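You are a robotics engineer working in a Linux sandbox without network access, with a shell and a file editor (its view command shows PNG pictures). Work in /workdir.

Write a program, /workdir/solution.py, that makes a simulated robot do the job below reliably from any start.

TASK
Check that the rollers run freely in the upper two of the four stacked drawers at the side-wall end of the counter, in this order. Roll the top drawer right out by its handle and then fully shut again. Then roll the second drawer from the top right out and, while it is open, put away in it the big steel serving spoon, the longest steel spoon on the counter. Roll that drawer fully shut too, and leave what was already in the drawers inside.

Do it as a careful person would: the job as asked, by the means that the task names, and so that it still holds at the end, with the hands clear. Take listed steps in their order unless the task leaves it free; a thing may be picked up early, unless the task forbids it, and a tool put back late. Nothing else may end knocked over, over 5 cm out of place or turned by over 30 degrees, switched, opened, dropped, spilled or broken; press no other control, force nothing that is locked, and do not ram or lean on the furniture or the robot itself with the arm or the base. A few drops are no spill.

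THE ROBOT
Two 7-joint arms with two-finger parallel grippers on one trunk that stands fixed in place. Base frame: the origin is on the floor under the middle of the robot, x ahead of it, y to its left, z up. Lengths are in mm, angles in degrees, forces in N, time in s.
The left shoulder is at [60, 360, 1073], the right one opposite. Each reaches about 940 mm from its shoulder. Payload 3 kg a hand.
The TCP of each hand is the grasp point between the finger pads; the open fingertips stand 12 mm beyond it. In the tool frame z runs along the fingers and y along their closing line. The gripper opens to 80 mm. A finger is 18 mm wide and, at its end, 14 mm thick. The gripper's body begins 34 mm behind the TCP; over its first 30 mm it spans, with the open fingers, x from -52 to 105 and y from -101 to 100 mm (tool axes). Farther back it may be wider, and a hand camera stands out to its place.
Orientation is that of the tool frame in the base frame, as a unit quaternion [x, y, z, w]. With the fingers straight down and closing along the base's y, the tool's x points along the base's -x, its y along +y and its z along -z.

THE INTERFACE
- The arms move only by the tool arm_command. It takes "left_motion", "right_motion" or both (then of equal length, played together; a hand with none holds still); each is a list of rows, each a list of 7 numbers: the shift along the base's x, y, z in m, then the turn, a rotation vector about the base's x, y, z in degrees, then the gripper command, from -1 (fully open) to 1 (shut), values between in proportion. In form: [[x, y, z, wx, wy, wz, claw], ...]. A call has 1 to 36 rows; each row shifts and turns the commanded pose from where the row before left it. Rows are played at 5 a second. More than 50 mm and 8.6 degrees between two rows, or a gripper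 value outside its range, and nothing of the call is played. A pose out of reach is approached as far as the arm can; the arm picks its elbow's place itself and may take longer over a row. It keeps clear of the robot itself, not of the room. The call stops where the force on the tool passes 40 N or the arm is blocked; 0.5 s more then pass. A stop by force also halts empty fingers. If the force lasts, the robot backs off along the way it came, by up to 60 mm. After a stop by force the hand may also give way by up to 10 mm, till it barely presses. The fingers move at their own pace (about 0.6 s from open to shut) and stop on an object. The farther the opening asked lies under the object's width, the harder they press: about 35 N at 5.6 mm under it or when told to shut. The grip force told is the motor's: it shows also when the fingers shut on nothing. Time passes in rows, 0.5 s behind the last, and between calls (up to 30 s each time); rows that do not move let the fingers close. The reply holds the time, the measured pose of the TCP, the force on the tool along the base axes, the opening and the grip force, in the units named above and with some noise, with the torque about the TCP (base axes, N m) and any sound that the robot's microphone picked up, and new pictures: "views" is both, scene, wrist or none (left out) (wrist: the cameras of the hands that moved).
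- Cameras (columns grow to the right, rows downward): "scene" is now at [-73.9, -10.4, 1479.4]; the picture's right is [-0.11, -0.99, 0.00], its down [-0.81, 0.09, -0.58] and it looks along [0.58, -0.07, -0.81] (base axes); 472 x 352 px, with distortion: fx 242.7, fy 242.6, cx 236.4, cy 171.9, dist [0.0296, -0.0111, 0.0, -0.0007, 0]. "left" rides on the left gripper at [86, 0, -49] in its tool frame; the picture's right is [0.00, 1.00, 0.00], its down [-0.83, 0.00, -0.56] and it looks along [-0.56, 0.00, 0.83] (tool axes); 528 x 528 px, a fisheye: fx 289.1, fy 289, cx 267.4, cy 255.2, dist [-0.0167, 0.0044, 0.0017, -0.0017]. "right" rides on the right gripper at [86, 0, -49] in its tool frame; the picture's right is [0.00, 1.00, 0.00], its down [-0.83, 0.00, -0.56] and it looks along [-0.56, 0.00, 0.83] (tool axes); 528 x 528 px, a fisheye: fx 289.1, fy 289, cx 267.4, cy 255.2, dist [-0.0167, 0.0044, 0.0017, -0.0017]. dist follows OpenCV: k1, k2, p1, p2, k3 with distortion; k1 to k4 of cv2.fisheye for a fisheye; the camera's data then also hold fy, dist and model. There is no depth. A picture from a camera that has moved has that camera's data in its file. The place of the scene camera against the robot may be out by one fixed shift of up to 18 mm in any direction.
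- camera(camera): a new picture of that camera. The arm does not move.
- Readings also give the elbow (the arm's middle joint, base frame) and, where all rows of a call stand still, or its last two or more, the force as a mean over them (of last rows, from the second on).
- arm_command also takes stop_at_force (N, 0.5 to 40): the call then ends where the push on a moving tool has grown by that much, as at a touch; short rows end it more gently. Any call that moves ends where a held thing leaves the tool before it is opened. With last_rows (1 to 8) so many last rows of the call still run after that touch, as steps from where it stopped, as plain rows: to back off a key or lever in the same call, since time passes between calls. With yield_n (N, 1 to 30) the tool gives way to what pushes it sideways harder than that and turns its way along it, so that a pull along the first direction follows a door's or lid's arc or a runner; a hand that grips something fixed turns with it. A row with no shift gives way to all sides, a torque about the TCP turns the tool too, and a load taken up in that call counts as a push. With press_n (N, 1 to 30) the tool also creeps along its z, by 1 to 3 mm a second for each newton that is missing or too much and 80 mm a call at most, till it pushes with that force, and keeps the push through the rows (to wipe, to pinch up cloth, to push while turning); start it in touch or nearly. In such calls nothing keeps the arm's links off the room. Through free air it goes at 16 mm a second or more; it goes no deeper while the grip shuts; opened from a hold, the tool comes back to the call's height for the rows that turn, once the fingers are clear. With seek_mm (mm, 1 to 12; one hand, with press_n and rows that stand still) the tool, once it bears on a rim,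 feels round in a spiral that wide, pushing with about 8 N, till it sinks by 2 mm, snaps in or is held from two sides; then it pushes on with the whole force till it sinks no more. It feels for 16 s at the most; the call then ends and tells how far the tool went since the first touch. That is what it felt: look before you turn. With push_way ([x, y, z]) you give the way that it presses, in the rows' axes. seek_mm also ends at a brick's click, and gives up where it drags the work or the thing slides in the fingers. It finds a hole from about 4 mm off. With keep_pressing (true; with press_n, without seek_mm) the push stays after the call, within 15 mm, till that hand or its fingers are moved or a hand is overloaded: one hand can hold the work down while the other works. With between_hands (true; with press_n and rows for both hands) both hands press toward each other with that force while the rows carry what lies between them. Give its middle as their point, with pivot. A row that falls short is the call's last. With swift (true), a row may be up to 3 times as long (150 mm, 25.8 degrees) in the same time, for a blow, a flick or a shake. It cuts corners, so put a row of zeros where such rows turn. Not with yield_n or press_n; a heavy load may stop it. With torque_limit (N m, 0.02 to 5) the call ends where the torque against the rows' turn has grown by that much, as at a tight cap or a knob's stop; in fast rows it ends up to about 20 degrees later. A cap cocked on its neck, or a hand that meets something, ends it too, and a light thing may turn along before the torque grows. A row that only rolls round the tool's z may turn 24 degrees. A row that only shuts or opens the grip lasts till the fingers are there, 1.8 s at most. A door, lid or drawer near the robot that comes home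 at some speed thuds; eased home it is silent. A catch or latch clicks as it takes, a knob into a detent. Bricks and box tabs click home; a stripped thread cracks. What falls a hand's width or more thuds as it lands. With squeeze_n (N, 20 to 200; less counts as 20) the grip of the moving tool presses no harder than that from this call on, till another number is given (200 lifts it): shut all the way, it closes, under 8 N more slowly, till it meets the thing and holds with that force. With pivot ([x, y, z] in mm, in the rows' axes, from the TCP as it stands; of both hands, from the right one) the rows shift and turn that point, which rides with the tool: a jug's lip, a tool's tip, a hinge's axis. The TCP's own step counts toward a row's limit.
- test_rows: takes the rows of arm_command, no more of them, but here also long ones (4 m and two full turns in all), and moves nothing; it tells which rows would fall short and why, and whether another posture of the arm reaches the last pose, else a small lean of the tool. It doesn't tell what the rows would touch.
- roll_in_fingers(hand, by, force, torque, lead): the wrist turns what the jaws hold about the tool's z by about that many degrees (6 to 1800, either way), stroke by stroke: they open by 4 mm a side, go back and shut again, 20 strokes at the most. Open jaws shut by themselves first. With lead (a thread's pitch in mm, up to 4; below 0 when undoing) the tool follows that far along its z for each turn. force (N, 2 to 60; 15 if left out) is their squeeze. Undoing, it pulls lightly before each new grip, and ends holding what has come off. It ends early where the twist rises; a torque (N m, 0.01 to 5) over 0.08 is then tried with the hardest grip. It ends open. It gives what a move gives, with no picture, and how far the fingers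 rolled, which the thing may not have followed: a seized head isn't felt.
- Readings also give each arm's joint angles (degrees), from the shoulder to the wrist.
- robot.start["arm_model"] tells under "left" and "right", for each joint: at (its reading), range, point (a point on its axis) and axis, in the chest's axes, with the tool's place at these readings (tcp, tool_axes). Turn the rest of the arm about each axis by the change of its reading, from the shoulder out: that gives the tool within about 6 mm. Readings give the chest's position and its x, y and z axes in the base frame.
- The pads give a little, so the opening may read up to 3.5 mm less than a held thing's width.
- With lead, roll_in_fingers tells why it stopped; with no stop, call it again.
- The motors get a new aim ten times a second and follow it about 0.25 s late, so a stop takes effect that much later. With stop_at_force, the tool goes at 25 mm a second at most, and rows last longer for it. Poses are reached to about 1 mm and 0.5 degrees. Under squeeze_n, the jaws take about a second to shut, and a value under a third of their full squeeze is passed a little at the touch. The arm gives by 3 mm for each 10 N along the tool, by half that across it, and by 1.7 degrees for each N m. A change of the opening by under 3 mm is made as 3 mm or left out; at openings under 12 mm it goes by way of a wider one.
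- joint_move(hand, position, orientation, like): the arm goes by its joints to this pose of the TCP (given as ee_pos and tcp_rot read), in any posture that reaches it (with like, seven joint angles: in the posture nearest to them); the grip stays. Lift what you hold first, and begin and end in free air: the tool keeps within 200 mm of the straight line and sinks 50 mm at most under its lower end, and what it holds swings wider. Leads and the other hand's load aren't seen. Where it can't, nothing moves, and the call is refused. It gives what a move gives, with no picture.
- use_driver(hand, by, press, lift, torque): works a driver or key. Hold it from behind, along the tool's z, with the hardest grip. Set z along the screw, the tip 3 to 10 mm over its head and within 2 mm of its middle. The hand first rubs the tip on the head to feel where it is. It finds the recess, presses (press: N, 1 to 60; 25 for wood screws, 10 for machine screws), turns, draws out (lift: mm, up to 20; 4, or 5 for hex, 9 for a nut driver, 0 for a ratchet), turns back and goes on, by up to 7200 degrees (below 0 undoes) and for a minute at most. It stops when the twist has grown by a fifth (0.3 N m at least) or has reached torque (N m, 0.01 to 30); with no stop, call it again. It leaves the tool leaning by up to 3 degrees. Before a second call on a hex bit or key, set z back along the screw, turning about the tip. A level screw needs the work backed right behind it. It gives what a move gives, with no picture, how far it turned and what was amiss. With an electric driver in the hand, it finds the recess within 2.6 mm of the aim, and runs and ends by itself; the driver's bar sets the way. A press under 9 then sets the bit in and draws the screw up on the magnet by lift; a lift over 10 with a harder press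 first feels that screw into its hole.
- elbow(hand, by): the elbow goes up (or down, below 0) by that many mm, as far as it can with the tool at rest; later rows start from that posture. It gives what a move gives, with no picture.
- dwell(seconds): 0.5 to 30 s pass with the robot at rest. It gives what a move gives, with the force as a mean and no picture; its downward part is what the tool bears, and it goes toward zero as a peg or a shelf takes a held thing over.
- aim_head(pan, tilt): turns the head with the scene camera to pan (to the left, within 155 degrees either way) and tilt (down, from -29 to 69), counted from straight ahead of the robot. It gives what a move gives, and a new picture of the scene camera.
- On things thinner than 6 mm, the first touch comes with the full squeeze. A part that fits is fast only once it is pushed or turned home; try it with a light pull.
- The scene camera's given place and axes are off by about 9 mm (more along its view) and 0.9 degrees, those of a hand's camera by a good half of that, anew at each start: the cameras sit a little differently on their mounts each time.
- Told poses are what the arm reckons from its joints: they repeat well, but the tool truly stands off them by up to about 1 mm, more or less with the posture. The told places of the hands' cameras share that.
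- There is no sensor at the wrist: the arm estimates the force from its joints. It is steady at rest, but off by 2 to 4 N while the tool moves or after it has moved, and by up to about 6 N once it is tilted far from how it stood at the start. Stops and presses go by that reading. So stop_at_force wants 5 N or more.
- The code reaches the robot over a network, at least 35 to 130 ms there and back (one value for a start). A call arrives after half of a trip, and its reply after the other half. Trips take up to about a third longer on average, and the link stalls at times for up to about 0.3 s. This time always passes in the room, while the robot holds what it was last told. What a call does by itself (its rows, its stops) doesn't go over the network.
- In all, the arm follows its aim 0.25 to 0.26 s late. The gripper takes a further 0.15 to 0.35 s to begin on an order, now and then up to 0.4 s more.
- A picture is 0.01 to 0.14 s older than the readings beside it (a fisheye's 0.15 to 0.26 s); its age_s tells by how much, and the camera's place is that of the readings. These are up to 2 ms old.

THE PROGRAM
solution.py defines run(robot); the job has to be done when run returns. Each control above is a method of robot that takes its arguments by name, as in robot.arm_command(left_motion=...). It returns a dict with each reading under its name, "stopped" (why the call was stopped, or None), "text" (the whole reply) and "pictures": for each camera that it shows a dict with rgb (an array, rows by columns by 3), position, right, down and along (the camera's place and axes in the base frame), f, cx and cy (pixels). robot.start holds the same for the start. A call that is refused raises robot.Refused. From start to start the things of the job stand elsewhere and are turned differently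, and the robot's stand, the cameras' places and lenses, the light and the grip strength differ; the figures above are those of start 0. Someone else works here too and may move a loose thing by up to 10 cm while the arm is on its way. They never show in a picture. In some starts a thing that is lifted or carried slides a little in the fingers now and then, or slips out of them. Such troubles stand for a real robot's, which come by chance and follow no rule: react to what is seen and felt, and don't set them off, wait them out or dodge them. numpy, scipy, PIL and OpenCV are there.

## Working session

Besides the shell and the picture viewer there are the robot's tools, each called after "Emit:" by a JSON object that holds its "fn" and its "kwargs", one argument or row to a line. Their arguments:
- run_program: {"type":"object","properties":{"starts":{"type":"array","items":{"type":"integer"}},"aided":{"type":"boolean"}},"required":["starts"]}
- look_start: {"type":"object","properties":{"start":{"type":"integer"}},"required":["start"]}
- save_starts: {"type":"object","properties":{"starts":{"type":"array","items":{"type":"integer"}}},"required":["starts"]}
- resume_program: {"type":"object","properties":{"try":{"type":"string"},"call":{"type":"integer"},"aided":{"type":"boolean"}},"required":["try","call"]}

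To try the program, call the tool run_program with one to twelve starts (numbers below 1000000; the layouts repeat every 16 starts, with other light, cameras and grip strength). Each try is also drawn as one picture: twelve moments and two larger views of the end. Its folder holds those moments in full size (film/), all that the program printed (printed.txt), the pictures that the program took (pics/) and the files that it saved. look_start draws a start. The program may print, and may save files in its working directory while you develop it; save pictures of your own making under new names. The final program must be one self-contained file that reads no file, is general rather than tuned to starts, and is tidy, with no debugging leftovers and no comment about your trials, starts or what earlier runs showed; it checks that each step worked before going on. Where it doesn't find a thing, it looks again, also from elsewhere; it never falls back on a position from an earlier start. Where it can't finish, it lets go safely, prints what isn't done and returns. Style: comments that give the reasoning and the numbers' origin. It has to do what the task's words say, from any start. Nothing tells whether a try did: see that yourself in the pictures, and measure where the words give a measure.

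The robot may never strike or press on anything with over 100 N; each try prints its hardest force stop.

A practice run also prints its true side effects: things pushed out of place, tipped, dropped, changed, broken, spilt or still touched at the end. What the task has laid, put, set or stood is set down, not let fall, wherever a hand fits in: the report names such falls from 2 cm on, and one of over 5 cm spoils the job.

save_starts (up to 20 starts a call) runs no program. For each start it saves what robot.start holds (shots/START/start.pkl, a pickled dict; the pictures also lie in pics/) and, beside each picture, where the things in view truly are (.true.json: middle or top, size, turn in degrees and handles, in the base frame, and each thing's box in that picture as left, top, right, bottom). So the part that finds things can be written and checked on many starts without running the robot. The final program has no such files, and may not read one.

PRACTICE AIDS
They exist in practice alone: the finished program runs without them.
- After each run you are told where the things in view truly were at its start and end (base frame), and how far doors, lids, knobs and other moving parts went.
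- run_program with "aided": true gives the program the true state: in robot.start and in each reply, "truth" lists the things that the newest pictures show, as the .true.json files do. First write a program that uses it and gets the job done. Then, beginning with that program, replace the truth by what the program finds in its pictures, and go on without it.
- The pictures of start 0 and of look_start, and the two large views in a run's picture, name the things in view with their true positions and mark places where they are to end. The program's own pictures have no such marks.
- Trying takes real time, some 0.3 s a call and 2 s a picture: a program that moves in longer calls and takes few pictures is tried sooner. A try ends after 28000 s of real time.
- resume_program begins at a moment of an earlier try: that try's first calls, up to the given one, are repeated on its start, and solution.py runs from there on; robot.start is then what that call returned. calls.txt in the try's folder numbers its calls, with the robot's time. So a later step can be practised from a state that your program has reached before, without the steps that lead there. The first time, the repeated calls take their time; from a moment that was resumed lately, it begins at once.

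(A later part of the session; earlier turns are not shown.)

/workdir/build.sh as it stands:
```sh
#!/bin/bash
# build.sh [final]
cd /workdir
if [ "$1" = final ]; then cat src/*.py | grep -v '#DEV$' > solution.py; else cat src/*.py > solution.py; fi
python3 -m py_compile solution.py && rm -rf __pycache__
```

```bash
cd /workdir && cat src/30_view.py src/40_stack.py src/50_spoon.py src/55_lanes.py; ls; ls tries 2>/dev/null | tail -5
```

```text
class View:
    """A picture with its camera; mounts holds the correction found for each camera's seat."""

    def __init__(self, name, picture, state, mounts):
        self.name, self.picture, self.mounts = name, picture, mounts
        self.told = np.array([picture[key] for key in ("right", "down", "along")], float)
        self.rgb = np.asarray(picture["rgb"], np.float32)
        # Logarithms turn brightness and colour cast, which vary, into plain offsets.
        self.light = np.log(self.rgb.mean(2) + 8)
        red, green, blue = np.moveaxis(np.log(cv2.GaussianBlur(self.rgb, (0, 0), 1.0) + 8), 2, 0)
        # Hue varies less than brightness does, and shadows leave it alone, so it is weighted up.
        self.tones = np.dstack([self.light, 2 * (red - blue), 2 * green - red - blue])
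        self.tool = None
        if name != "scene":
            self.tool = (np.array(state[f"{name}_ee_pos"], float),
                         Rotation.from_quat(state[f"{name}_tcp_rot"]).as_matrix(),
                         float(state[f"{name}_gripper_width"]))

    def pose(self, mount=None):
        """The camera's place and axes; a mount is a shift (mm) and a turn (degrees) in its own axes."""
        mount = self.mounts[self.name] if mount is None else mount
        return self.picture["position"] + mount[:3] @ self.told, turn(mount[3:], 1).T @ self.told

    def sample(self, image, points, smooth=cv2.INTER_LINEAR):
        """The image's values at points of the base frame, and which of them are in sight."""
        eye, axes = self.pose()
        x, y, z = np.moveaxis((points - eye) @ axes.T, -1, 0)
        k, fisheye = self.picture["dist"], self.picture["model"] == "fisheye"
        off_axis = np.arctan2(np.hypot(x, y), z)
        if fisheye:
            scale = off_axis * np.polyval([k[3], k[2], k[1], k[0], 1], off_axis ** 2) / (np.hypot(x, y) + 1e-9)
            u, v = x * scale, y * scale
        else:
            x, y = x / np.maximum(z, 1), y / np.maximum(z, 1)
            r2 = x * x + y * y
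            scale = np.polyval([k[4], k[1], k[0], 1], r2)
            u = x * scale + 2 * k[2] * x * y + k[3] * (r2 + 2 * x * x)
            v = y * scale + 2 * k[3] * x * y + k[2] * (r2 + 2 * y * y)
        column = np.clip(self.picture["cx"] + self.picture["f"] * u, -9, 9999).astype(np.float32)
        row = np.clip(self.picture["cy"] + self.picture["fy"] * v, -9, 9999).astype(np.float32)
        height, width = self.light.shape
        # The fisheye's image circle ends a little beyond 1 rad from its axis.
        seen = (off_axis < 1.0) & (column > 1) & (column < width - 2) & (row > 1) & (row < height - 2)
        if self.tool:
            seen &= ~self._behind_hand(eye, points)
        return cv2.remap(image, column, row, smooth, borderMode=cv2.BORDER_REPLICATE), seen

    def _behind_hand(self, eye, points):
        """Whether the sight line meets a finger or the gripper's body, with 6 mm to spare."""
        tcp, axes, opening = self.tool
        eye, points = (eye - tcp) @ axes, (points - tcp) @ axes
        hidden = np.zeros(points.shape[:-1], bool)
        for face in (15, -15):
            share = (eye[0] - face) / np.maximum(eye[0] - points[..., 0], 1e-3)
            _, y, z = np.moveaxis(eye + share[..., None] * (points - eye), -1, 0)
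            aside = np.abs(y) - opening / 2
            hidden |= (share < 1) & ((z < -27) | ((z < 18) & (aside > -6) & (aside < 32)))
        return hidden


def plane(stack_or_none, first, second, z):
    """A level grid of points, in the stack's axes or, without one, in the base frame."""
    points = np.stack([*np.meshgrid(first, second), np.full((len(second), len(first)), z)], -1)
    return stack_or_none.point(points) if stack_or_none else points


def handle_line():
    """Points (a, n) on a handle's middle line, 8 mm apart, and its direction at each."""
    corners = np.array([(0, 0), (30, -0.5), (55, -2), (66, -6), (73, -15), (76, -26)], float)
    corners = np.concatenate([corners[:0:-1] * (-1, 1), corners])
    run = np.concatenate([[0], np.cumsum(np.linalg.norm(np.diff(corners, axis=0), axis=1))])
    steps = np.linspace(0, run[-1], 23)
    line = np.stack([np.interp(steps, run, column) for column in corners.T], 1)
    return line, unit(np.gradient(line, axis=0))


def search_stack(views, near=None):
    """Where in reach four light handles stand one over another on a dark ground, and how clearly.

    Each picture is laid onto the four handles' levels. Only the stack's handles fall on one
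    spot in all four, so a level's vote is capped and no single handle can win.
    """
    cell = 5.0
    xs, ys, headings = np.arange(0, 1250, cell), np.arange(-1100, 1100, cell), np.arange(0, 360, 5)
    if near:
        xs, ys = (np.arange(-220, 220, cell) + middle for middle in near.place[:2])
        headings = np.degrees(near.place[2]) + np.arange(-12, 13, 2)
    levels = np.zeros((len(HANDLE_Z), len(ys), len(xs)), np.float32)
    for view in views:
        # Wider than a bar appears: 3 px to the head, up to 12 px to a hand.
        size = 7 if view.name == "scene" else 19
        ridge = cv2.morphologyEx(cv2.GaussianBlur(view.light, (0, 0), 0.7), cv2.MORPH_TOPHAT, np.ones((size, size)))
        ridge = np.minimum(ridge, 0.8) * (1.0 if view.name == "scene" else 0.5)
        for level, z in zip(levels, HANDLE_Z):
            values, seen = view.sample(ridge, plane(None, xs, ys, z))
            level += values * seen
    best, (line, _) = (-np.inf, None), handle_line()
    for heading in np.radians(headings):
        stack, kernel = Stack(0, 0, heading), np.zeros((51, 51), np.float32)
        for beside, weight in ((0, 1.0), (-28, -0.5), (28, -0.5)):
            cells = np.round(stack.point(np.c_[line + (0, beside), 0 * line[:, 0]])[:, :2] / cell).astype(int) + 25
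            np.add.at(kernel, (cells[:, 1], cells[:, 0]), weight / len(line))
        kernel = cv2.GaussianBlur(kernel, (0, 0), 1.0)
        score = sum(np.sqrt(np.maximum(cv2.filter2D(level, -1, kernel), 0) + 0.02) - np.sqrt(0.02) for level in levels)
        # The robot stands in front of the drawers, not in the cupboard.
        score[xs * stack.n[0] + ys[:, None] * stack.n[1] > -250] = 0
        row, column = np.unravel_index(np.argmax(score), score.shape)
        if score[row, column] > best[0]:
            best = score[row, column], Stack(xs[column], ys[row], heading)
    return best


def sight_handles(view, stack, slid, reach):
    """Finds the handles within reach (mm) of where they are expected in a view.

    Returns, for each point found, its place in the stack's axes and the plane of sight that
    holds the bar there, as a normal in the camera's axes.
    """
    line, way = handle_line()
    local = np.concatenate([np.c_[line + (0, out), np.full(len(line), z)] for z, out in zip(HANDLE_Z, (*slid, 0, 0))])
    points, way = stack.point(local), np.tile(way, (len(HANDLE_Z), 1)) @ stack.axes[:2]
    eye, axes = view.pose()
    across = np.cross(way, unit(points - eye))
    offsets = np.arange(-reach - 14, reach + 14.1, 0.5)
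    strips = points[:, None] + offsets[:, None] * unit(across)[:, None]
    profile, seen = view.sample(view.light, strips)
    # Glints are cut off, so that the bar's outline counts and not where the lamp is.
    profile = np.minimum(profile, np.percentile(profile, 30, axis=1, keepdims=True) + 0.7)
    inside = ndimage.uniform_filter1d(profile, 22, axis=1)  # the bar is 11 mm thick
    flank = ndimage.uniform_filter1d(profile, 10, axis=1)
    contrast = (inside - (np.roll(flank, 18, 1) + np.roll(flank, -18, 1)) / 2)[:, 28:-28]
    peak = np.argmax(contrast, 1)
    found = strips[np.arange(len(points)), peak + 28]
    good = ((contrast.max(1) > 0.15) & (peak > 0) & (peak < contrast.shape[1] - 1)
            & seen[np.arange(len(points)), peak + 28] & (np.linalg.norm(across, axis=1) > 0.4))
    if eye[2] > COUNTER_Z:  # from above, the counter's edge may hide a handle
        at_counter = eye + (points - eye) * (COUNTER_Z - eye[2]) / (points - eye)[:, 2:]
        good &= stack.local(at_counter)[:, 1] > COUNTER_N + 5
    return local[good], unit(np.cross(way, found - eye))[good] @ axes.T


def fit_stack(views, stack, mounts):
    """Fits the stack's place and the cameras' mounts to all (view, slid) pairs together.

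    A mount's error turns with the hand and the stack does not, so views from hands that are
    turned differently tell the two apart. Returns the stack and the points that fit per view.
    """
    names = sorted({view.name for view, _ in views})
    # How far a mount may be out along one axis, in mm and degrees, from the robot's data sheet.
    spread = np.concatenate([[12, 12, 14, 0.7, 0.7, 0.7] if name == "scene" else [3, 3, 4, 0.35, 0.35, 0.35] for name in names])
    for reach in (24, 14, 8, 6):
        sightings = [sight_handles(view, stack, slid, reach) for view, slid in views]

        def misses(x):
            trial, trial_mounts, parts = Stack(*x[:3]), dict(zip(names, x[3:].reshape(-1, 6))), []
            for (view, _), (local, normals) in zip(views, sightings):
                eye, axes = view.pose(trial_mounts[view.name])
                rays = (trial.point(local) - eye) @ axes.T
                # Shading shifts a bar's seeming middle by a mm or two, blur by a pixel.
                noise = np.hypot(1.5, np.linalg.norm(rays, axis=1) / view.picture["f"])
                parts.append((rays * normals).sum(1) / noise)
            return parts

        def cost(x):
            miss = np.concatenate(misses(x))
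            tamed = np.sign(miss) * np.sqrt(np.log1p(miss ** 2))  # strays count little
            return np.concatenate([tamed, x[3:] / spread, (x[:3] - stack.place) / (50, 50, 0.2)])

        first = np.concatenate([stack.place, *(mounts[name] for name in names)])
        x = optimize.least_squares(cost, first, x_scale=np.r_[5, 5, 0.02, spread], max_nfev=25).x
        stack = Stack(*x[:3])
        mounts.update(zip(names, x[3:].reshape(-1, 6)))
    return stack, [int((np.abs(miss) < 1).sum()) for miss in misses(x)]


def measure_slid(view, stack, drawer, guess):
    """How far a drawer stands out, by its handle in a view from above; None if that is not seen."""
    line, way = handle_line()
    outs = np.arange(max(guess - 150, -6), min(guess + 60, TRAVEL + 10), 1.0)
    points = stack.point(np.c_[line, np.full(len(line), HANDLE_Z[drawer])]) + outs[:, None, None] * stack.n
    across = unit(np.cross(way @ stack.axes[:2], points - view.pose()[0]))
    light = cv2.GaussianBlur(view.light, (0, 0), 1.5)
    (left, _), (bar, seen), (right, _) = (view.sample(light, points + side * across) for side in (-9, 0, 9))
    # The bar is lighter than what lies on both its sides, which the front's edges are not.
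    contrast = (np.clip(bar - np.maximum(left, right), -0.1, 0.3) * seen).mean(1)
    contrast = ndimage.uniform_filter1d(contrast, 7)
    return float(outs[np.argmax(contrast)]) if contrast.max() > 0.08 else None


# The serving spoon, measured in close pictures from above and from both sides: mm along it
# from its middle toward the bowl, half its width there, and the height of its edge when it
# lies. At 268 mm it is the longest steel spoon; the outline of a smaller one does not fit.
SPOON = np.array([(-132, 2, 3), (-129, 6.5, 3), (-121, 8.3, 3), (-90, 8, 4.5), (-60, 7, 7.5), (-30, 5.8, 11.5),
                  (0, 4.7, 15.5), (30, 3.9, 19.5), (50, 4, 20.5), (55, 7, 20.5), (60, 14.5, 20.5), (68, 21.5, 20),
                  (79, 26.8, 19), (92, 28.8, 18), (106, 27, 17), (120, 21.5, 16), (132, 13, 15), (137, 4, 14.5)])
BOWL_AT = 90.0

# It is held by the edges of its neck, where its weight centres, with the fingers this far apart before.
GRIP_AT, GRIP_OPENING = 24.0, 32.0

# A spoon that lies: its middle in the stack's axes (z is what it lies on), the angle in
# degrees from a toward n in which its bowl points, and how well it fits the pictures.
Spoon = namedtuple("Spoon", "middle angle score")


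def spoon_outline(step):
    """The outline's places and directions (as complex numbers), its heights, and where it is the bowl's."""
    edge = SPOON[:, 0] + 1j * SPOON[:, 1]
    run = np.concatenate([[0], np.cumsum(np.abs(np.diff(edge)))])
    steps = np.arange(step / 2, run[-1], step)
    places, heights = np.interp(steps, run, edge), np.interp(steps, run, SPOON[:, 2])
    ways = np.exp(1j * np.angle(np.gradient(places)))
    return np.r_[places, places.conj()], np.r_[ways, ways.conj()], np.tile(heights, 2), np.tile(places.real > 52, 2)


def level_cues(view, stack, along, out, z, blur):
    """Two maps of a level as a view shows it: its edges, and how like a steel bowl each patch is.

    Edges are complex numbers of twice their direction. Steel mirrors the room and is now
    darker, now lighter than what it lies on, so this drops their sign. Their strength counts
    only up to a point, set just over the slopes of the counter's grain (0.04 a mm).
    """
    cell, points = along[1] - along[0], plane(stack, along, out, z)
    tones, seen = view.sample(view.tones, points)
    seen &= np.linalg.norm(points - view.pose()[0], axis=-1) < 650  # beyond, the handle is under 4 px
    across, down = (cv2.Sobel(cv2.GaussianBlur(tones, (0, 0), 0.9 / cell), cv2.CV_32F, *order) / (8 * cell)
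                    for order in ((1, 0), (0, 1)))
    slope = (across + 1j * down) * seen[..., None]
    edges = -(slope ** 2).sum(-1) / ((np.abs(slope) ** 2).sum(-1) + 0.045 ** 2)
    # Reflections fill the bowl with edges that run every way, unlike a joint or a shadow's rim,
    # and it has no colour of its own, unlike wood or red plastic. A patch is 37 mm, to fit into it.
    strength, one_way, warmth = (ndimage.uniform_filter(image, int(37 / cell)) for image in (
        np.abs(slope[..., 0]) ** 2, slope[..., 0] ** 2, tones[..., 1]))
    busy = np.sqrt(np.maximum(strength - np.abs(one_way), 0)) / 0.045
    warmth -= np.median(tones[seen, 1]) if seen.any() else 0
    steel = np.minimum(busy, 1) * np.clip((1 - warmth) / 0.7, 0, 1)
    return ndimage.gaussian_filter(edges.astype(np.complex64), blur / cell), steel


def match_spoon(view, stack, level, along, out, angles, blur):
    """The spoon that fits best among these places of its middle and these angles."""
    cell = along[1] - along[0]
    margin = int(142 / cell)
    wide = [axis[0] + cell * np.arange(-margin, len(axis) + margin) for axis in (along, out)]
    places, ways, heights, of_bowl = spoon_outline(max(3 * cell, 4))
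    # The spoon is arched, so each piece of its outline is sought on the nearest of four levels.
    layers = np.clip(np.round((heights - 4) / 5), 0, 3).astype(int)
    edges, steel = zip(*(level_cues(view, stack, *wide, level + 4 + 5 * layer, blur) for layer in range(4)))
    edges = [(field.real.copy(), field.imag.copy()) for field in edges]

    def under(field, place):
        column, row = margin + round(place.real / cell), margin + round(place.imag / cell)
        return field[row:row + len(out), column:column + len(along)]

    best = Spoon(None, None, -np.inf)
    for angle in angles:
        spin = np.exp(1j * np.radians(angle))
        fits = np.zeros((2, len(out), len(along)), np.float32)
        for place, way, layer, part in zip(places * spin, (ways * spin) ** 2, layers, of_bowl.astype(int)):
            for field, share in zip(edges[layer], (way.real, way.imag)):
                fits[part] += float(share) * under(field, place)
        # A joint in the counter's pattern passes for a handle, but not for a bowl too: both must fit.
        score = np.sqrt(np.maximum(fits, 0).prod(0) / (of_bowl.sum() * (~of_bowl).sum()))
        score *= under(steel[2], BOWL_AT * spin)
        row, column = np.unravel_index(np.argmax(score), score.shape)
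        if score[row, column] > best.score:
            best = Spoon(np.array([along[column], out[row], level]), angle, float(score[row, column]))
    return best


def search_spoon(view, stack, level, along, out):
    """The spoon anywhere between these bounds (a and n), turned any way: first roughly, then finely."""
    rough = match_spoon(view, stack, level, np.arange(*along, 2.0), np.arange(*out, 2.0), np.arange(0, 360, 2.0), 1.5)
    along, out = (middle + np.arange(-6, 7.0) for middle in rough.middle[:2])
    return match_spoon(view, stack, level, along, out, rough.angle + np.arange(-4, 4.1, 0.5), 1.0)


# A place for the spoon in the drawer: its cost, its a, the spoon's angle, and the degrees by
# which the wrist leans toward the side wall there.
Lane = namedtuple("Lane", "cost a angle lean")


def drawer_contents(views, stack, along, out):
    """Two maps of the drawer's floor, from 0 to 1: where solid things lie, and where wires do."""
    solid, wires = np.ones((2, len(out), len(along)))
    for view in views:
        tones, seen = view.sample(view.tones, plane(stack, along, out, FLOOR_Z + 15))
        # The floor is plain and the counter's shadow falls straight across it, so the median of
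        # a row is bare floor. Shading changes its brightness by up to 0.4, its hue by half that.
        floor = np.ma.median(np.ma.array(tones, mask=np.dstack([~seen] * 3)), axis=1).filled(0)
        odd = np.linalg.norm((tones - floor[:, None]) * (0.5, 1, 1), axis=-1)
        # Wires are as grey as the floor, but unlike its shading they have sharp edges.
        sharp = ndimage.morphological_gradient(ndimage.uniform_filter(tones[..., 0], (3, 1)), size=(1, 3))
        # The arm's own shadow lies elsewhere in each view, so all must agree.
        solid = np.minimum(solid, np.where(seen, np.clip((odd - 0.2) / 0.2, 0, 1), 1))
        wires = np.minimum(wires, np.where(seen, np.clip((sharp - 0.08) / 0.12, 0, 1), 1))
    return solid, wires


def free_lanes(views, stack, out):
    """Lanes for the spoon, lengthwise like the other utensils with its middle at n = out; best first."""
    cell = 2.0
    along, outs = np.arange(-250, 251, cell), out + np.arange(-140, 141, cell)
    solid, wires = drawer_contents(views, stack, along, outs)
    clutter = np.maximum(solid, wires)
    # Utensils lie flat, so none is taller than wide: what is over 40 mm wide is taken to be
    # 55 mm tall, like a rolling pin, and the rest 30 mm, like a raised handle.
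    things = ((ndimage.grey_opening(solid, size=(20, 20)), 55), (clutter, 30))
    lanes = []
    free_lanes.clutter = clutter * .5 + things[0][0] * .5  #DEV
    for angle, lean in itertools.product((90, -90), (0, 5, -6, -12)):
        lengthwise = (outs[:, None] - out) * np.sign(angle)
        at_hand = np.abs(lengthwise - GRIP_AT)
        half = np.where(at_hand < 15, GRIP_OPENING / 2 + 14, np.interp(lengthwise, SPOON[:, 0], SPOON[:, 1], 0, 0))
        trials = []
        for a in np.arange(-130, 131, 5.0):  # the gripper's body has to stay off the side walls
            # The deeper a thing reaches in under the spoon or the fingers, the more it counts.
            footprint = np.clip((half + 8 - np.abs(along - a)) / 12, 0, 3)
            # The gripper's body is 200 mm wide and 50 mm over the floor when the spoon is down.
            underside = 50 - (along - a) * np.sin(np.radians(lean))
            body = (np.abs(along - a) < 110) & (at_hand < 35)
            overlap = clutter * footprint + sum(thing * body * np.clip((tall - underside) / 5, 0, 1) for thing, tall in things)
            trials.append(Lane(overlap.sum() * cell ** 2 / 100 + abs(lean) / 4, a, angle, lean))  # cost in cm2
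        while trials:
            lanes.append(min(trials))
            trials = [lane for lane in trials if abs(lane.a - lanes[-1].a) > 50]
    return sorted(lanes)
build.sh
pics
runs
shots
solution.py
src
start0
w
```

```bash
cd /workdir && ./build.sh && tail -3 solution.py
```

```text
        attempt(robot, drawers.release)
    print(f"Not done: {'; '.join(undone)}." if undone else "Both drawers ran and are shut, with the spoon in the second.")
DROP, WEAK = False, False  #DEV
```

Emit:
{"fn": "run_program", "kwargs": {
  "starts": [40,39,23,25],
  "aided": true
}}

```text
start 40: the program ran to its end; ended at 290 s after 118 calls; force stops 0; side effects: none; picture: runs/025_start40/film.png
truly, at the start (base frame, mm): top drawer middle [983.0, -222.0, 779.0], slid to 0.0 (shut 0.0, open 475.0); second drawer middle [983.0, -222.0, 635.0], slid to 0.0 (shut 0.0, open 475.0); serving spoon middle [843.0, -223.0, 916.0], turned 107.0 degrees
truly, at the end (base frame, mm): top drawer middle [983.0, -222.0, 779.0], slid to 0.1 (shut 0.0, open 475.0); second drawer middle [983.0, -222.0, 635.0], slid to 0.1 (shut 0.0, open 475.0); carrot dish middle [1056.0, -381.0, 937.0], turned -135.0 degrees; third drawer middle [983.0, -222.0, 491.0], slid to 0.0 (shut 0.0, open 475.0); small wooden spoon middle [1083.0, -260.0, 909.0], turned -22.0 degrees
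truly, parts that move: top drawer slides from 0 (shut) to 475 (open) mm: 0 at the start, 0 to 474.8 on the way, 0.1 at the end; second drawer slides from 0 (shut) to 475 (open) mm: 0 at the start, 0 to 474.8 on the way, 0.1 at the end; third drawer slides from 0 (shut) to 475 (open) mm: 0 at the start, 0 to 0 on the way, 0 at the end
Both drawers ran and are shut, with the spoon in the second.

start 39: the program ran to its end; ended at 245 s after 85 calls; force stops 0; side effects: none; picture: runs/025_start39/film.png
truly, at the start (base frame, mm): top drawer middle [588.0, -802.0, 779.0], slid to 0.0 (shut 0.0, open 475.0); second drawer middle [588.0, -802.0, 635.0], slid to 0.0 (shut 0.0, open 475.0); serving spoon middle [411.0, -648.0, 916.0], turned -26.0 degrees
truly, at the end (base frame, mm): top drawer middle [588.0, -802.0, 779.0], slid to -0.0 (shut 0.0, open 475.0); second drawer middle [588.0, -801.0, 635.0], slid to 0.3 (shut 0.0, open 475.0); serving spoon middle [609.0, -796.0, 627.0], turned 90.0 degrees; third drawer middle [588.0, -802.0, 491.0], slid to 0.0 (shut 0.0, open 475.0)
truly, parts that move: top drawer slides from 0 (shut) to 475 (open) mm: 0 at the start, 0 to 474.9 on the way, -0 at the end; second drawer slides from 0 (shut) to 475 (open) mm: 0 at the start, 0 to 475 on the way, 0.3 at the end; third drawer slides from 0 (shut) to 475 (open) mm: 0 at the start, 0 to 0 on the way, 0 at the end
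Both drawers ran and are shut, with the spoon in the second.

start 23: the program ran to its end; ended at 272 s after 98 calls; force stops 0; side effects: none; picture: runs/025_start23/film.png
truly, at the start (base frame, mm): top drawer middle [588.0, -802.0, 779.0], slid to 0.0 (shut 0.0, open 475.0); second drawer middle [588.0, -802.0, 635.0], slid to 0.0 (shut 0.0, open 475.0); serving spoon middle [411.0, -648.0, 916.0], turned -26.0 degrees
truly, at the end (base frame, mm): top drawer middle [588.0, -802.0, 779.0], slid to -0.0 (shut 0.0, open 475.0); second drawer middle [588.0, -802.0, 635.0], slid to -0.0 (shut 0.0, open 475.0); third drawer middle [588.0, -802.0, 491.0], slid to 0.0 (shut 0.0, open 475.0)
truly, parts that move: top drawer slides from 0 (shut) to 475 (open) mm: 0 at the start, 0 to 474.9 on the way, -0 at the end; second drawer slides from 0 (shut) to 475 (open) mm: 0 at the start, 0 to 475 on the way, -0 at the end; third drawer slides from 0 (shut) to 475 (open) mm: 0 at the start, 0 to 0 on the way, 0 at the end
Both drawers ran and are shut, with the spoon in the second.

start 25: the program ran to its end; ended at 193 s after 74 calls; force stops 0; side effects: none; picture: runs/025_start25/film.png
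truly, at the start (base frame, mm): top drawer middle [770.0, -292.0, 779.0], slid to 0.0 (shut 0.0, open 475.0); second drawer middle [770.0, -292.0, 635.0], slid to 0.0 (shut 0.0, open 475.0); serving spoon middle [599.0, -278.0, 916.0], turned -14.0 degrees; carrot dish middle [844.0, -452.0, 937.0], turned -135.0 degrees; small wooden spoon middle [871.0, -331.0, 909.0], turned -22.0 degrees
truly, at the end (base frame, mm): top drawer middle [770.0, -292.0, 779.0], slid to 0.5 (shut 0.0, open 475.0); second drawer middle [770.0, -292.0, 635.0], slid to -0.0 (shut 0.0, open 475.0); carrot dish middle [844.0, -452.0, 937.0], turned -135.0 degrees; third drawer middle [770.0, -292.0, 491.0], slid to 0.0 (shut 0.0, open 475.0); small wooden spoon middle [871.0, -331.0, 909.0], turned -22.0 degrees
truly, parts that move: top drawer slides from 0 (shut) to 475 (open) mm: 0 at the start, 0 to 347.9 on the way, 0.5 at the end; second drawer slides from 0 (shut) to 475 (open) mm: 0 at the start, 0 to 348.2 on the way, -0 at the end; third drawer slides from 0 (shut) to 475 (open) mm: 0 at the start, 0 to 0 on the way, 0 at the end
Drawer 1 meets the robot's own deck at 348 of 475 mm.
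Drawer 2 meets the robot's own deck at 348 of 475 mm.
Both drawers ran and are shut, with the spoon in the second.
```

```bash
cd /workdir && ls runs/025_start40 && cat runs/025_start40/log.txt | cut -c1-170
```

```text
calls.txt
film
film.png
log.txt
pics
printed.txt
solution.py
views.txt
0.0 coarse 2.653206314896038
0.0 plan right 0 merit 57 gap 122 slack 21 dish 352 80 108
7.5 at look at the handles [ -59.  109. 1000.] [27. 32.  1. 83. -1. 65. 98.]
8.5     true spoon [-107. -133.  916.] 57 tilt 0 [905.0, 927.0]
8.5 fit [90] [ -0.   -1.8 797. ] 0.1 [-0.  -0.7  1.8  0.1  0.1  0. ]
8.5 plan right 0 merit 57 gap 110 slack 25 dish 332 104 108
11.8 at look at the handles [ -73.   96. 1000.] [20. 33. 10. 83. -6. 65. 41.]
12.9     true spoon [-100. -151.  916.] 62 tilt 0 [905.0, 927.0]
12.9 fit [90, 89] [1.20e+00 3.00e-01 7.97e+02] 0.3 [-0.5  1.2  1.8  0.1  0.1  0.1]
12.9 plan right 0 merit 57 gap 111 slack 22 dish 215 109 120
16.3 at wait over the counter [-150. -130. 1131.] [ 9. 42.  0. 47. -1. 91. 54.]
16.3 plan left 112 merit 28 gap 27 slack 5 dish 317 34 720
21.8 plan left 120 merit 49 gap 27 slack 20 dish 317 342 960
30.2 at the handle [ -0.  73. 796.] [  4.  60.  23.  88. 144.  43. -88.]
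31.3     true spoon [ -99. -148.  916.] 62 tilt 0 [905.0, 927.0]
31.3 fit [90, 90, 43] [ 8.00e-01 -3.00e-01  7.97e+02] 0.5 [-1.1 -3.8  2.7  0.2 -0.1 -0.3]
37.8 grip 11.2 [-1.000e-01  1.900e+00  7.973e+02] 21.1
39.9   stop left [6.000e-01 2.910e+01 7.996e+02] 0.0 stopped in row 8 (left hand): the held thing left the tool; the commanded pose is now the measured one click
39.9 roll 40 30 27.1 0.0 [-1. -2.  2.] click
46.0 plan right 0 merit 52 gap 25 slack 20 dish 214 95 108
49.6 at look at the handle [  1.  50. 939.] [25. 58.  3. 48. -2. 74. 71.]
50.7     true spoon [-100. -149.  916.] 62 tilt 0 [905.0, 927.0]
50.7 locate 27.1483316798954 0.0
50.7 plan right 0 merit 57 gap 34 slack 21 dish 215 90 120
54.2 at wait over the counter [-150. -130. 1129.] [ 9. 42. -0. 48.  0. 90. 53.]
56.4 plan left 40 merit 50 gap 28 slack 20 dish 329 422 960
62.5 at the handle [ -0.  74. 797.] [  3.  62.  23.  89. 144.  54. -90.]
63.6     true spoon [-100. -149.  916.] 62 tilt 0 [905.0, 927.0]
63.6 fit [90, 89, 43, 41] [ 9.00e-01 -2.00e-01  7.97e+02] 0.6 [-0.9 -3.7  3.2  0.3 -0.2 -0.1]
70.1 grip 11.2 [ -1.2   4.3 797. ] 21.1
76.6 HOOK 0.0 [ -1.7 -17.  796.9]
85.7   regrip 11.5 38.65777494730087
105.5   stop left [  3.4 481.8 796.8] 11.2 stopped in row 19 (left hand): the force on the tool changed by as much as was asked; the commanded pose now l None
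105.5 roll 490.0 11 475.0 11.2 [-0. -3.  2.] None
126.1   stop left [ -1.    9.7 796.9] 11.2 stopped in row 23 (left hand): the force on the tool changed by as much as was asked; the commanded pose now l None
126.1 roll -8 11 5.4 11.2 [  1. -18.   2.] None
127.2   stop left [ -0.9   7.4 796.9] 11.2 stopped in row 3 (left hand): the force on the tool changed by as much as was asked; the commanded pose now li click
127.2 roll -8 11 3.1 11.2 [-0. -0.  2.] click
133.4 plan left 194 merit 27 gap 27 slack 6 dish 304 49 960
139.8 at the handle [-45.  73. 654.] [ 23.  75.   6.  74. 154.  43. -82.]
140.9     true spoon [-100. -148.  916.] 61 tilt 0 [905.0, 927.0]
140.9 fit [90, 89, 43, 41, 71] [ 9.00e-01 -3.00e-01  7.97e+02] 0.5 [-0.5 -3.4  2.7  0.3 -0.4 -0.2]
147.2 grip 11.2 [-45.7   3.  654.8] 21.1
149.6 roll 40 30 38.9 11.2 [-0. -9.  3.] None
169.5   stop left [-42.  480.5 655.5] 10.8 stopped in row 19 (left hand): the force on the tool changed by as much as was asked; the commanded pose now l None
169.5 roll 490.0 11 475.0 10.8 [1. 1. 6.] None
171.8 plan right 0 merit 56 gap 106 slack 26 dish 218 104 108
175.9 at look into the drawer [-30. 214. 901.] [34. 42.  5. 83. -4. 56. 84.]
176.9     true spoon [-100. -149.  916.] 61 tilt 0 [905.0, 927.0]
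176.9 plan right 0 merit 57 gap 127 slack 37 dish 410 86 108
180.7 at look into the drawer [  0. 214. 880.] [ 27.  51.  16.  71. -14.  60.  19.]
181.7     true spoon [-100. -149.  916.] 61 tilt 0 [905.0, 927.0]
181.7 lanes 0.0:130/90/0 0.0:25/90/0 0.9:125/-90/0 1.3:130/90/5 1.3:25/90/5 1.4:35/-90/0 1.5:-100/90/5 1.5:130/90/-6 1.5:25/90/-6 2.1:125/-90/5 2.4:125/-90/-6 2.6:35/-90/
181.7 plan right 0 merit 56 gap 80 slack 21 dish 215 86 108
186.7 at look for the spoon [-150. -130. 1130.] [ 8. 41.  1. 49. -0. 90. 53.]
187.8     true spoon [-100. -149.  916.] 61 tilt 0 [905.0, 927.0]
187.8 search [-102. -149.  905.] 61.5 0.57
187.8 plan right 6 merit 51 gap 37 slack 22 dish 111 194 672
187.8 plan right 6 merit 43 gap 24 slack 22 dish 111 79 576
196.6 at the spoon [ -90. -127. 1074.] [13. 46. -3. 51.  3. 75. 83.]
196.6 choice Grip(side=1, pitch=0, roll=-8, yaw=0) 1.5:-100/90/5
197.6     true spoon [-100. -149.  916.] 61 tilt 0 [905.0, 927.0]
197.6 search [-101. -150.  905.] 61.5 0.66
206.9   level 0 7.9
206.9 pick 7.9 [ -89.  -128.4  922.4] 21.4
207.9 leg [ -90. -129.  958.] [-0.5 -0.5 -0.4] 7.9
209.3   stop right [-90.  -89.2 959. ] 0.0 stopped in row 2 (right hand): the held thing left the tool; the commanded pose is now the measured one None
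209.3 leg [-90. -89. 959.] [-0.  -0.4  0.9] 0.0
209.3 SLIP [-90. -89. 959.] None
216.8 plan right 0 merit 57 gap 158 slack 21 dish 203 97 108
218.9 at look for the spoon [-151. -130. 1131.] [ 8. 41.  2. 50. -1. 89. 54.]
220.2     true spoon [-110. -115.  916.] 59 tilt 14 [898.0, 935.0]
220.2 search [-114. -116.  905.] 62.5 0.51
220.2 plan right 0 merit 57 gap 47 slack 23 dish 141 247 672
220.2 plan right 6 merit 48 gap 24 slack 23 dish 141 82 576
228.0 at the spoon [-103.  -95. 1071.] [14. 46. -1. 50.  1. 84. 85.]
228.0 choice Grip(side=1, pitch=0, roll=0, yaw=0) 1.5:-100/90/5
229.1     true spoon [-110. -115.  916.] 59 tilt 14 [898.0, 935.0]
229.1 search [-111. -116.  905.] 60.5 0.63
238.7   level 0 7.9
238.7 pick 7.9 [-98.9 -95.3 920.6] 21.6
239.7 leg [-100.  -94.  956.] [-0.6  0.2  0.1] 7.9
240.7 leg [-100.  -56.  956.] [ 0.5 -0.7  0.3] 7.9
244.3 leg [-100.  259.  956.] [ 0.4 -0.6 -0.2] 7.9
247.3 leg [-99. 260. 712.] [ 0.8  0.4 -0.1] 7.9
251.5   stop right [-99.3 259.6 632.6] 7.9 stopped in row 17 (right hand): the force on the tool changed by as much as was asked; the commanded pose now  None
251.5 leg [-99. 260. 633.] [ 0.7  0.2 -1. ] 7.9
260.4     true spoon [-99. 237. 628.] 88 tilt 14 [609.0, 646.0]
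260.4 lies [-100.  238.  617.] 90.0 0.65
260.4 plan right 0 merit 56 gap 72 slack 21 dish 215 105 120
265.4 at wait over the counter [-150. -130. 1130.] [ 9. 42.  0. 48.  0. 90. 53.]
286.3   stop left [-45.3   4.6 655.1] 10.8 stopped in row 24 (left hand): the force on the tool changed by as much as was asked; the commanded pose now l click
286.3 roll -8 11 1.6 10.8 [ 2. -4. -1.] click
```

View /workdir/runs/025_start25/film.png

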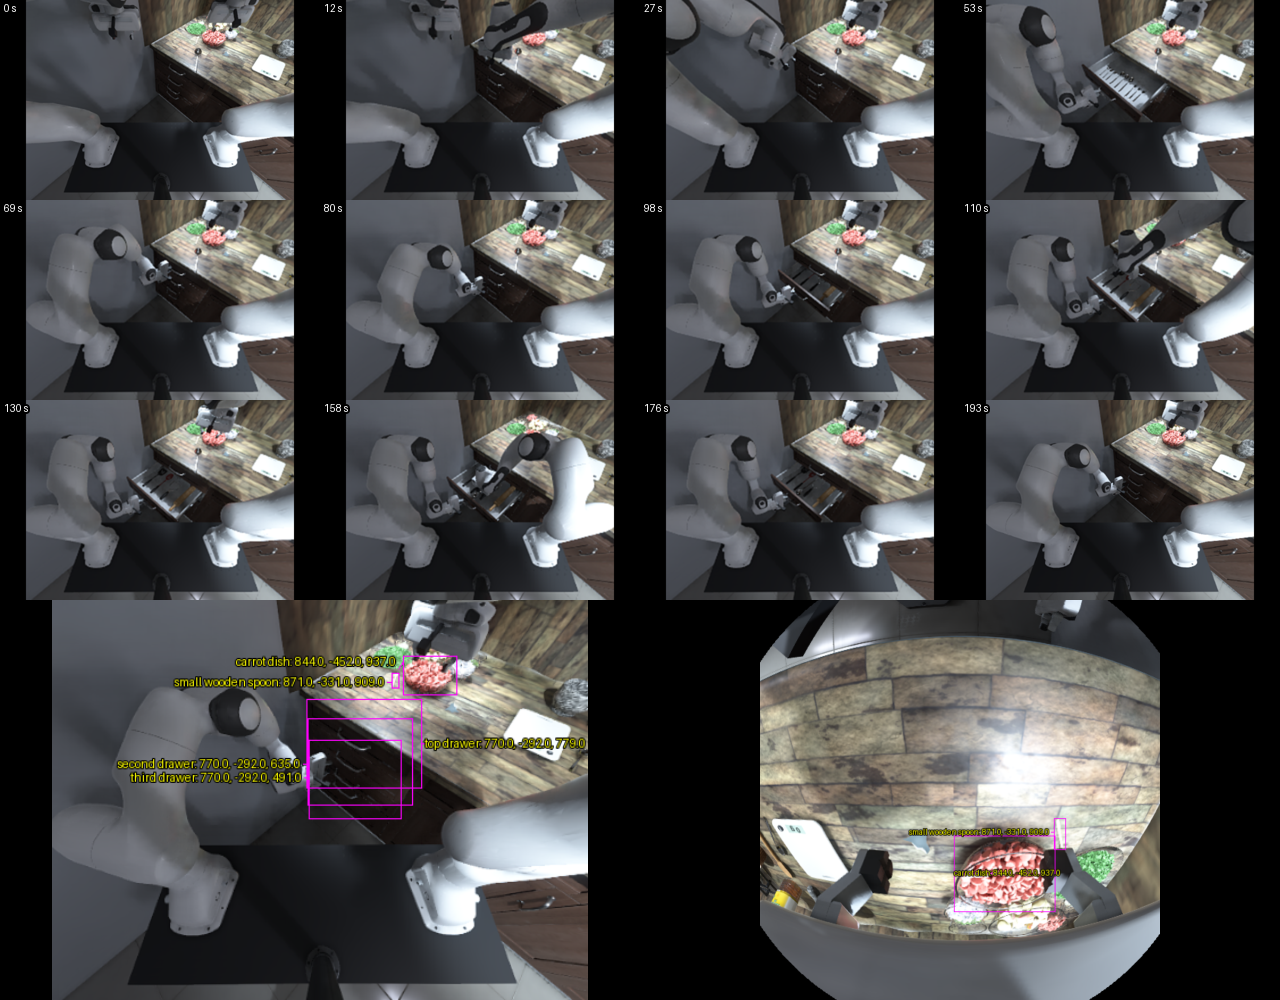

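```bash
cd /workdir && sed -i 's/^DROP, WEAK = False, False/DROP, WEAK = False, True/' src/80_run.py && ./build.sh && tail -1 solution.py
```

```text
DROP, WEAK = False, True  #DEV
```

Emit:
{"fn": "run_program", "kwargs": {
  "starts": [0,9,7,13,3,5,10,14],
  "aided": true
}}

```text
start 0: the program ran to its end; ended at 271 s after 103 calls; force stops 0; side effects: none; picture: runs/026_start0/film.png
truly, at the start (base frame, mm): top drawer middle [841.0, -222.0, 779.0], slid to 0.0 (shut 0.0, open 475.0); second drawer middle [841.0, -222.0, 635.0], slid to 0.0 (shut 0.0, open 475.0); serving spoon middle [688.0, -243.0, 916.0], turned 62.0 degrees
truly, at the end (base frame, mm): top drawer middle [841.0, -222.0, 779.0], slid to 0.0 (shut 0.0, open 475.0); second drawer middle [841.0, -222.0, 635.0], slid to -0.0 (shut 0.0, open 475.0); carrot dish middle [914.0, -381.0, 937.0], turned -135.0 degrees; third drawer middle [841.0, -222.0, 491.0], slid to 0.0 (shut 0.0, open 475.0); small wooden spoon middle [941.0, -260.0, 909.0], turned -22.0 degrees
truly, parts that move: top drawer slides from 0 (shut) to 475 (open) mm: 0 at the start, 0 to 448.3 on the way, 0 at the end; second drawer slides from 0 (shut) to 475 (open) mm: 0 at the start, 0 to 448.3 on the way, -0 at the end; third drawer slides from 0 (shut) to 475 (open) mm: 0 at the start, 0 to 0 on the way, 0 at the end
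Drawer 1 meets the robot's own deck at 448 of 475 mm.
Drawer 2 meets the robot's own deck at 449 of 475 mm.
Both drawers ran and are shut, with the spoon in the second.

start 9: the program ran to its end; ended at 210 s after 78 calls; force stops 0; side effects: none; picture: runs/026_start9/film.png
truly, at the start (base frame, mm): top drawer middle [771.0, -292.0, 779.0], slid to 0.0 (shut 0.0, open 475.0); second drawer middle [771.0, -292.0, 635.0], slid to 0.0 (shut 0.0, open 475.0); serving spoon middle [599.0, -278.0, 916.0], turned -14.0 degrees
truly, at the end (base frame, mm): top drawer middle [770.0, -292.0, 779.0], slid to 0.7 (shut 0.0, open 475.0); second drawer middle [770.0, -292.0, 635.0], slid to 0.1 (shut 0.0, open 475.0); carrot dish middle [844.0, -452.0, 937.0], turned -135.0 degrees; third drawer middle [771.0, -292.0, 491.0], slid to 0.0 (shut 0.0, open 475.0); small wooden spoon middle [871.0, -330.0, 909.0], turned -22.0 degrees
truly, parts that move: top drawer slides from 0 (shut) to 475 (open) mm: 0 at the start, 0 to 348.2 on the way, 0.7 at the end; second drawer slides from 0 (shut) to 475 (open) mm: 0 at the start, 0 to 346.8 on the way, 0.1 at the end; third drawer slides from 0 (shut) to 475 (open) mm: 0 at the start, 0 to 0 on the way, 0 at the end
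Drawer 1 meets the robot's own deck at 356 of 475 mm.
Drawer 2 meets the robot's own deck at 350 of 475 mm.
Both drawers ran and are shut, with the spoon in the second.

start 7: the program ran to its end; ended at 355 s after 130 calls; force stops 1, the hardest at 40 N; side effects: none; picture: runs/026_start7/film.png
truly, at the start (base frame, mm): top drawer middle [588.0, -802.0, 779.0], slid to 0.0 (shut 0.0, open 475.0); second drawer middle [588.0, -802.0, 635.0], slid to 0.0 (shut 0.0, open 475.0); serving spoon middle [411.0, -648.0, 916.0], turned -26.0 degrees
truly, at the end (base frame, mm): top drawer middle [588.0, -801.0, 779.0], slid to 0.3 (shut 0.0, open 475.0); second drawer middle [588.0, -802.0, 635.0], slid to 0.0 (shut 0.0, open 475.0); serving spoon middle [610.0, -795.0, 627.0], turned 90.0 degrees; third drawer middle [588.0, -802.0, 491.0], slid to 0.0 (shut 0.0, open 475.0)
truly, parts that move: top drawer slides from 0 (shut) to 475 (open) mm: 0 at the start, 0 to 475 on the way, 0.3 at the end; second drawer slides from 0 (shut) to 475 (open) mm: 0 at the start, 0 to 474.5 on the way, 0 at the end; third drawer slides from 0 (shut) to 475 (open) mm: 0 at the start, 0 to 0 on the way, 0 at the end; kitchen scale tare button slides from 0 (shut) to 2 (open) mm: -0 at the start, -0 to -0 on the way, -0 at the end; store cupboard drawer slides from 0 (shut) to 475 (open) mm: -0 at the start, -0 to -0 on the way, -0 at the end
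Both drawers ran and are shut, with the spoon in the second.

start 13: the program ran to its end; ended at 220 s after 78 calls; force stops 0; side effects: none; picture: runs/026_start13/film.png
truly, at the start (base frame, mm): top drawer middle [841.0, -292.0, 779.0], slid to 0.0 (shut 0.0, open 475.0); second drawer middle [841.0, -292.0, 635.0], slid to 0.0 (shut 0.0, open 475.0); serving spoon middle [713.0, -337.0, 916.0], turned -155.0 degrees
truly, at the end (base frame, mm): top drawer middle [841.0, -292.0, 779.0], slid to 0.0 (shut 0.0, open 475.0); second drawer middle [841.0, -292.0, 635.0], slid to 0.6 (shut 0.0, open 475.0); carrot dish middle [914.0, -452.0, 937.0], turned -135.0 degrees; third drawer middle [841.0, -292.0, 491.0], slid to 0.0 (shut 0.0, open 475.0); small wooden spoon middle [941.0, -331.0, 909.0], turned -22.0 degrees
truly, parts that move: top drawer slides from 0 (shut) to 475 (open) mm: 0 at the start, 0 to 448.1 on the way, 0 at the end; second drawer slides from 0 (shut) to 475 (open) mm: 0 at the start, 0 to 448.3 on the way, 0.6 at the end; third drawer slides from 0 (shut) to 475 (open) mm: 0 at the start, 0 to 0 on the way, 0 at the end
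Drawer 1 meets the robot's own deck at 448 of 475 mm.
Drawer 2 meets the robot's own deck at 449 of 475 mm.
Both drawers ran and are shut, with the spoon in the second.

start 3: the program ran to its end; ended at 235 s after 82 calls; force stops 1, the hardest at 40 N; side effects: none; picture: runs/026_start3/film.png
truly, at the start (base frame, mm): top drawer middle [983.0, -151.0, 779.0], slid to 0.0 (shut 0.0, open 475.0); second drawer middle [983.0, -151.0, 635.0], slid to 0.0 (shut 0.0, open 475.0); serving spoon middle [788.0, -202.0, 916.0], turned 169.0 degrees
truly, at the end (base frame, mm): top drawer middle [983.0, -151.0, 779.0], slid to 0.0 (shut 0.0, open 475.0); second drawer middle [983.0, -151.0, 635.0], slid to 0.0 (shut 0.0, open 475.0); third drawer middle [983.0, -151.0, 491.0], slid to 0.0 (shut 0.0, open 475.0); carrot dish middle [1056.0, -310.0, 937.0], turned -135.0 degrees; small wooden spoon middle [1083.0, -189.0, 909.0], turned -22.0 degrees; kitchen scale tare button middle [628.0, -613.0, 924.0], slid to -0.0 (shut 0.0, open 2.0); kitchen scale middle [728.0, -629.0, 914.0], turned -132.0 degrees
truly, parts that move: top drawer slides from 0 (shut) to 475 (open) mm: 0 at the start, 0 to 474.4 on the way, 0 at the end; second drawer slides from 0 (shut) to 475 (open) mm: 0 at the start, 0 to 474.7 on the way, 0 at the end; third drawer slides from 0 (shut) to 475 (open) mm: 0 at the start, 0 to 0 on the way, 0 at the end; kitchen scale tare button slides from 0 (shut) to 2 (open) mm: -0 at the start, -0 to -0 on the way, -0 at the end
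Both drawers ran and are shut, with the spoon in the second.

start 5: the program ran to its end; ended at 265 s after 100 calls; force stops 0; side effects: serving spoon was dropped, not set down; serving spoon was let fall 22 cm into its place; picture: runs/026_start5/film.png
truly, at the start (base frame, mm): top drawer middle [912.0, -292.0, 779.0], slid to 0.0 (shut 0.0, open 475.0); second drawer middle [912.0, -292.0, 635.0], slid to 0.0 (shut 0.0, open 475.0); serving spoon middle [737.0, -317.0, 916.0], turned 119.0 degrees
truly, at the end (base frame, mm): top drawer middle [912.0, -292.0, 779.0], slid to 0.4 (shut 0.0, open 475.0); second drawer middle [912.0, -292.0, 635.0], slid to 0.4 (shut 0.0, open 475.0); kitchen scale tare button middle [557.0, -754.0, 924.0], slid to -0.0 (shut 0.0, open 2.0); kitchen scale middle [658.0, -771.0, 914.0], turned -132.0 degrees; teaspoon middle [538.0, -848.0, 912.0], turned -49.0 degrees; third drawer middle [912.0, -292.0, 491.0], slid to 0.0 (shut 0.0, open 475.0); store cupboard drawer middle [481.0, -724.0, 779.0], slid to -0.0 (shut 0.0, open 475.0); dial middle [382.0, -947.0, 953.0], turned to 0.0 degrees (shut 0.0, open 355.0); kitchen timer middle [382.0, -947.0, 922.0], turned -145.0 degrees; wooden spoon middle [520.0, -930.0, 913.0], turned -42.0 degrees
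truly, parts that move: top drawer slides from 0 (shut) to 475 (open) mm: 0 at the start, 0 to 474.9 on the way, 0.4 at the end; second drawer slides from 0 (shut) to 475 (open) mm: 0 at the start, 0 to 475 on the way, 0.4 at the end; third drawer slides from 0 (shut) to 475 (open) mm: 0 at the start, 0 to 0 on the way, 0 at the end; store cupboard drawer slides from 0 (shut) to 475 (open) mm: -0 at the start, -0 to -0 on the way, -0 at the end; kitchen scale tare button slides from 0 (shut) to 2 (open) mm: -0 at the start, -0 to -0 on the way, -0 at the end; dial turns from 0 (shut) to 355 (open) degrees: 0 at the start, 0 to 0 on the way, 0 at the end
Stopped: the spoon is nowhere to be seen.
Not done: lay the spoon in it.

start 10: the program ran to its end; ended at 247 s after 88 calls; force stops 1, the hardest at 40 N; side effects: none; picture: runs/026_start10/film.png
truly, at the start (base frame, mm): top drawer middle [983.0, -222.0, 779.0], slid to 0.0 (shut 0.0, open 475.0); second drawer middle [983.0, -222.0, 635.0], slid to 0.0 (shut 0.0, open 475.0); serving spoon middle [832.0, -320.0, 916.0], turned -149.0 degrees
truly, at the end (base frame, mm): top drawer middle [983.0, -222.0, 779.0], slid to 0.0 (shut 0.0, open 475.0); second drawer middle [982.0, -221.0, 635.0], slid to 0.7 (shut 0.0, open 475.0); carrot dish middle [1056.0, -381.0, 937.0], turned -135.0 degrees; third drawer middle [983.0, -222.0, 491.0], slid to 0.0 (shut 0.0, open 475.0); small wooden spoon middle [1083.0, -260.0, 909.0], turned -22.0 degrees
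truly, parts that move: top drawer slides from 0 (shut) to 475 (open) mm: 0 at the start, 0 to 475 on the way, 0 at the end; second drawer slides from 0 (shut) to 475 (open) mm: 0 at the start, 0 to 474.7 on the way, 0.7 at the end; third drawer slides from 0 (shut) to 475 (open) mm: 0 at the start, 0 to 0 on the way, 0 at the end; kitchen scale tare button slides from 0 (shut) to 2 (open) mm: -0 at the start, -0 to -0 on the way, -0 at the end; store cupboard drawer slides from 0 (shut) to 475 (open) mm: -0 at the start, -0 to -0 on the way, -0 at the end
Both drawers ran and are shut, with the spoon in the second.

start 14: the program ran to its end; ended at 245 s after 88 calls; force stops 1, the hardest at 40 N; side effects: none; picture: runs/026_start14/film.png
truly, at the start (base frame, mm): top drawer middle [983.0, -222.0, 779.0], slid to 0.0 (shut 0.0, open 475.0); second drawer middle [983.0, -222.0, 635.0], slid to 0.0 (shut 0.0, open 475.0); serving spoon middle [759.0, -254.0, 916.0], turned -88.0 degrees
truly, at the end (base frame, mm): top drawer middle [982.0, -221.0, 779.0], slid to 0.3 (shut 0.0, open 475.0); second drawer middle [982.0, -221.0, 635.0], slid to 0.4 (shut 0.0, open 475.0); carrot dish middle [1056.0, -381.0, 937.0], turned -135.0 degrees; third drawer middle [983.0, -222.0, 491.0], slid to 0.0 (shut 0.0, open 475.0); small wooden spoon middle [1083.0, -260.0, 909.0], turned -22.0 degrees
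truly, parts that move: top drawer slides from 0 (shut) to 475 (open) mm: 0 at the start, 0 to 474.7 on the way, 0.3 at the end; second drawer slides from 0 (shut) to 475 (open) mm: 0 at the start, 0 to 474.6 on the way, 0.4 at the end; third drawer slides from 0 (shut) to 475 (open) mm: 0 at the start, 0 to 0 on the way, 0 at the end
Both drawers ran and are shut, with the spoon in the second.
```

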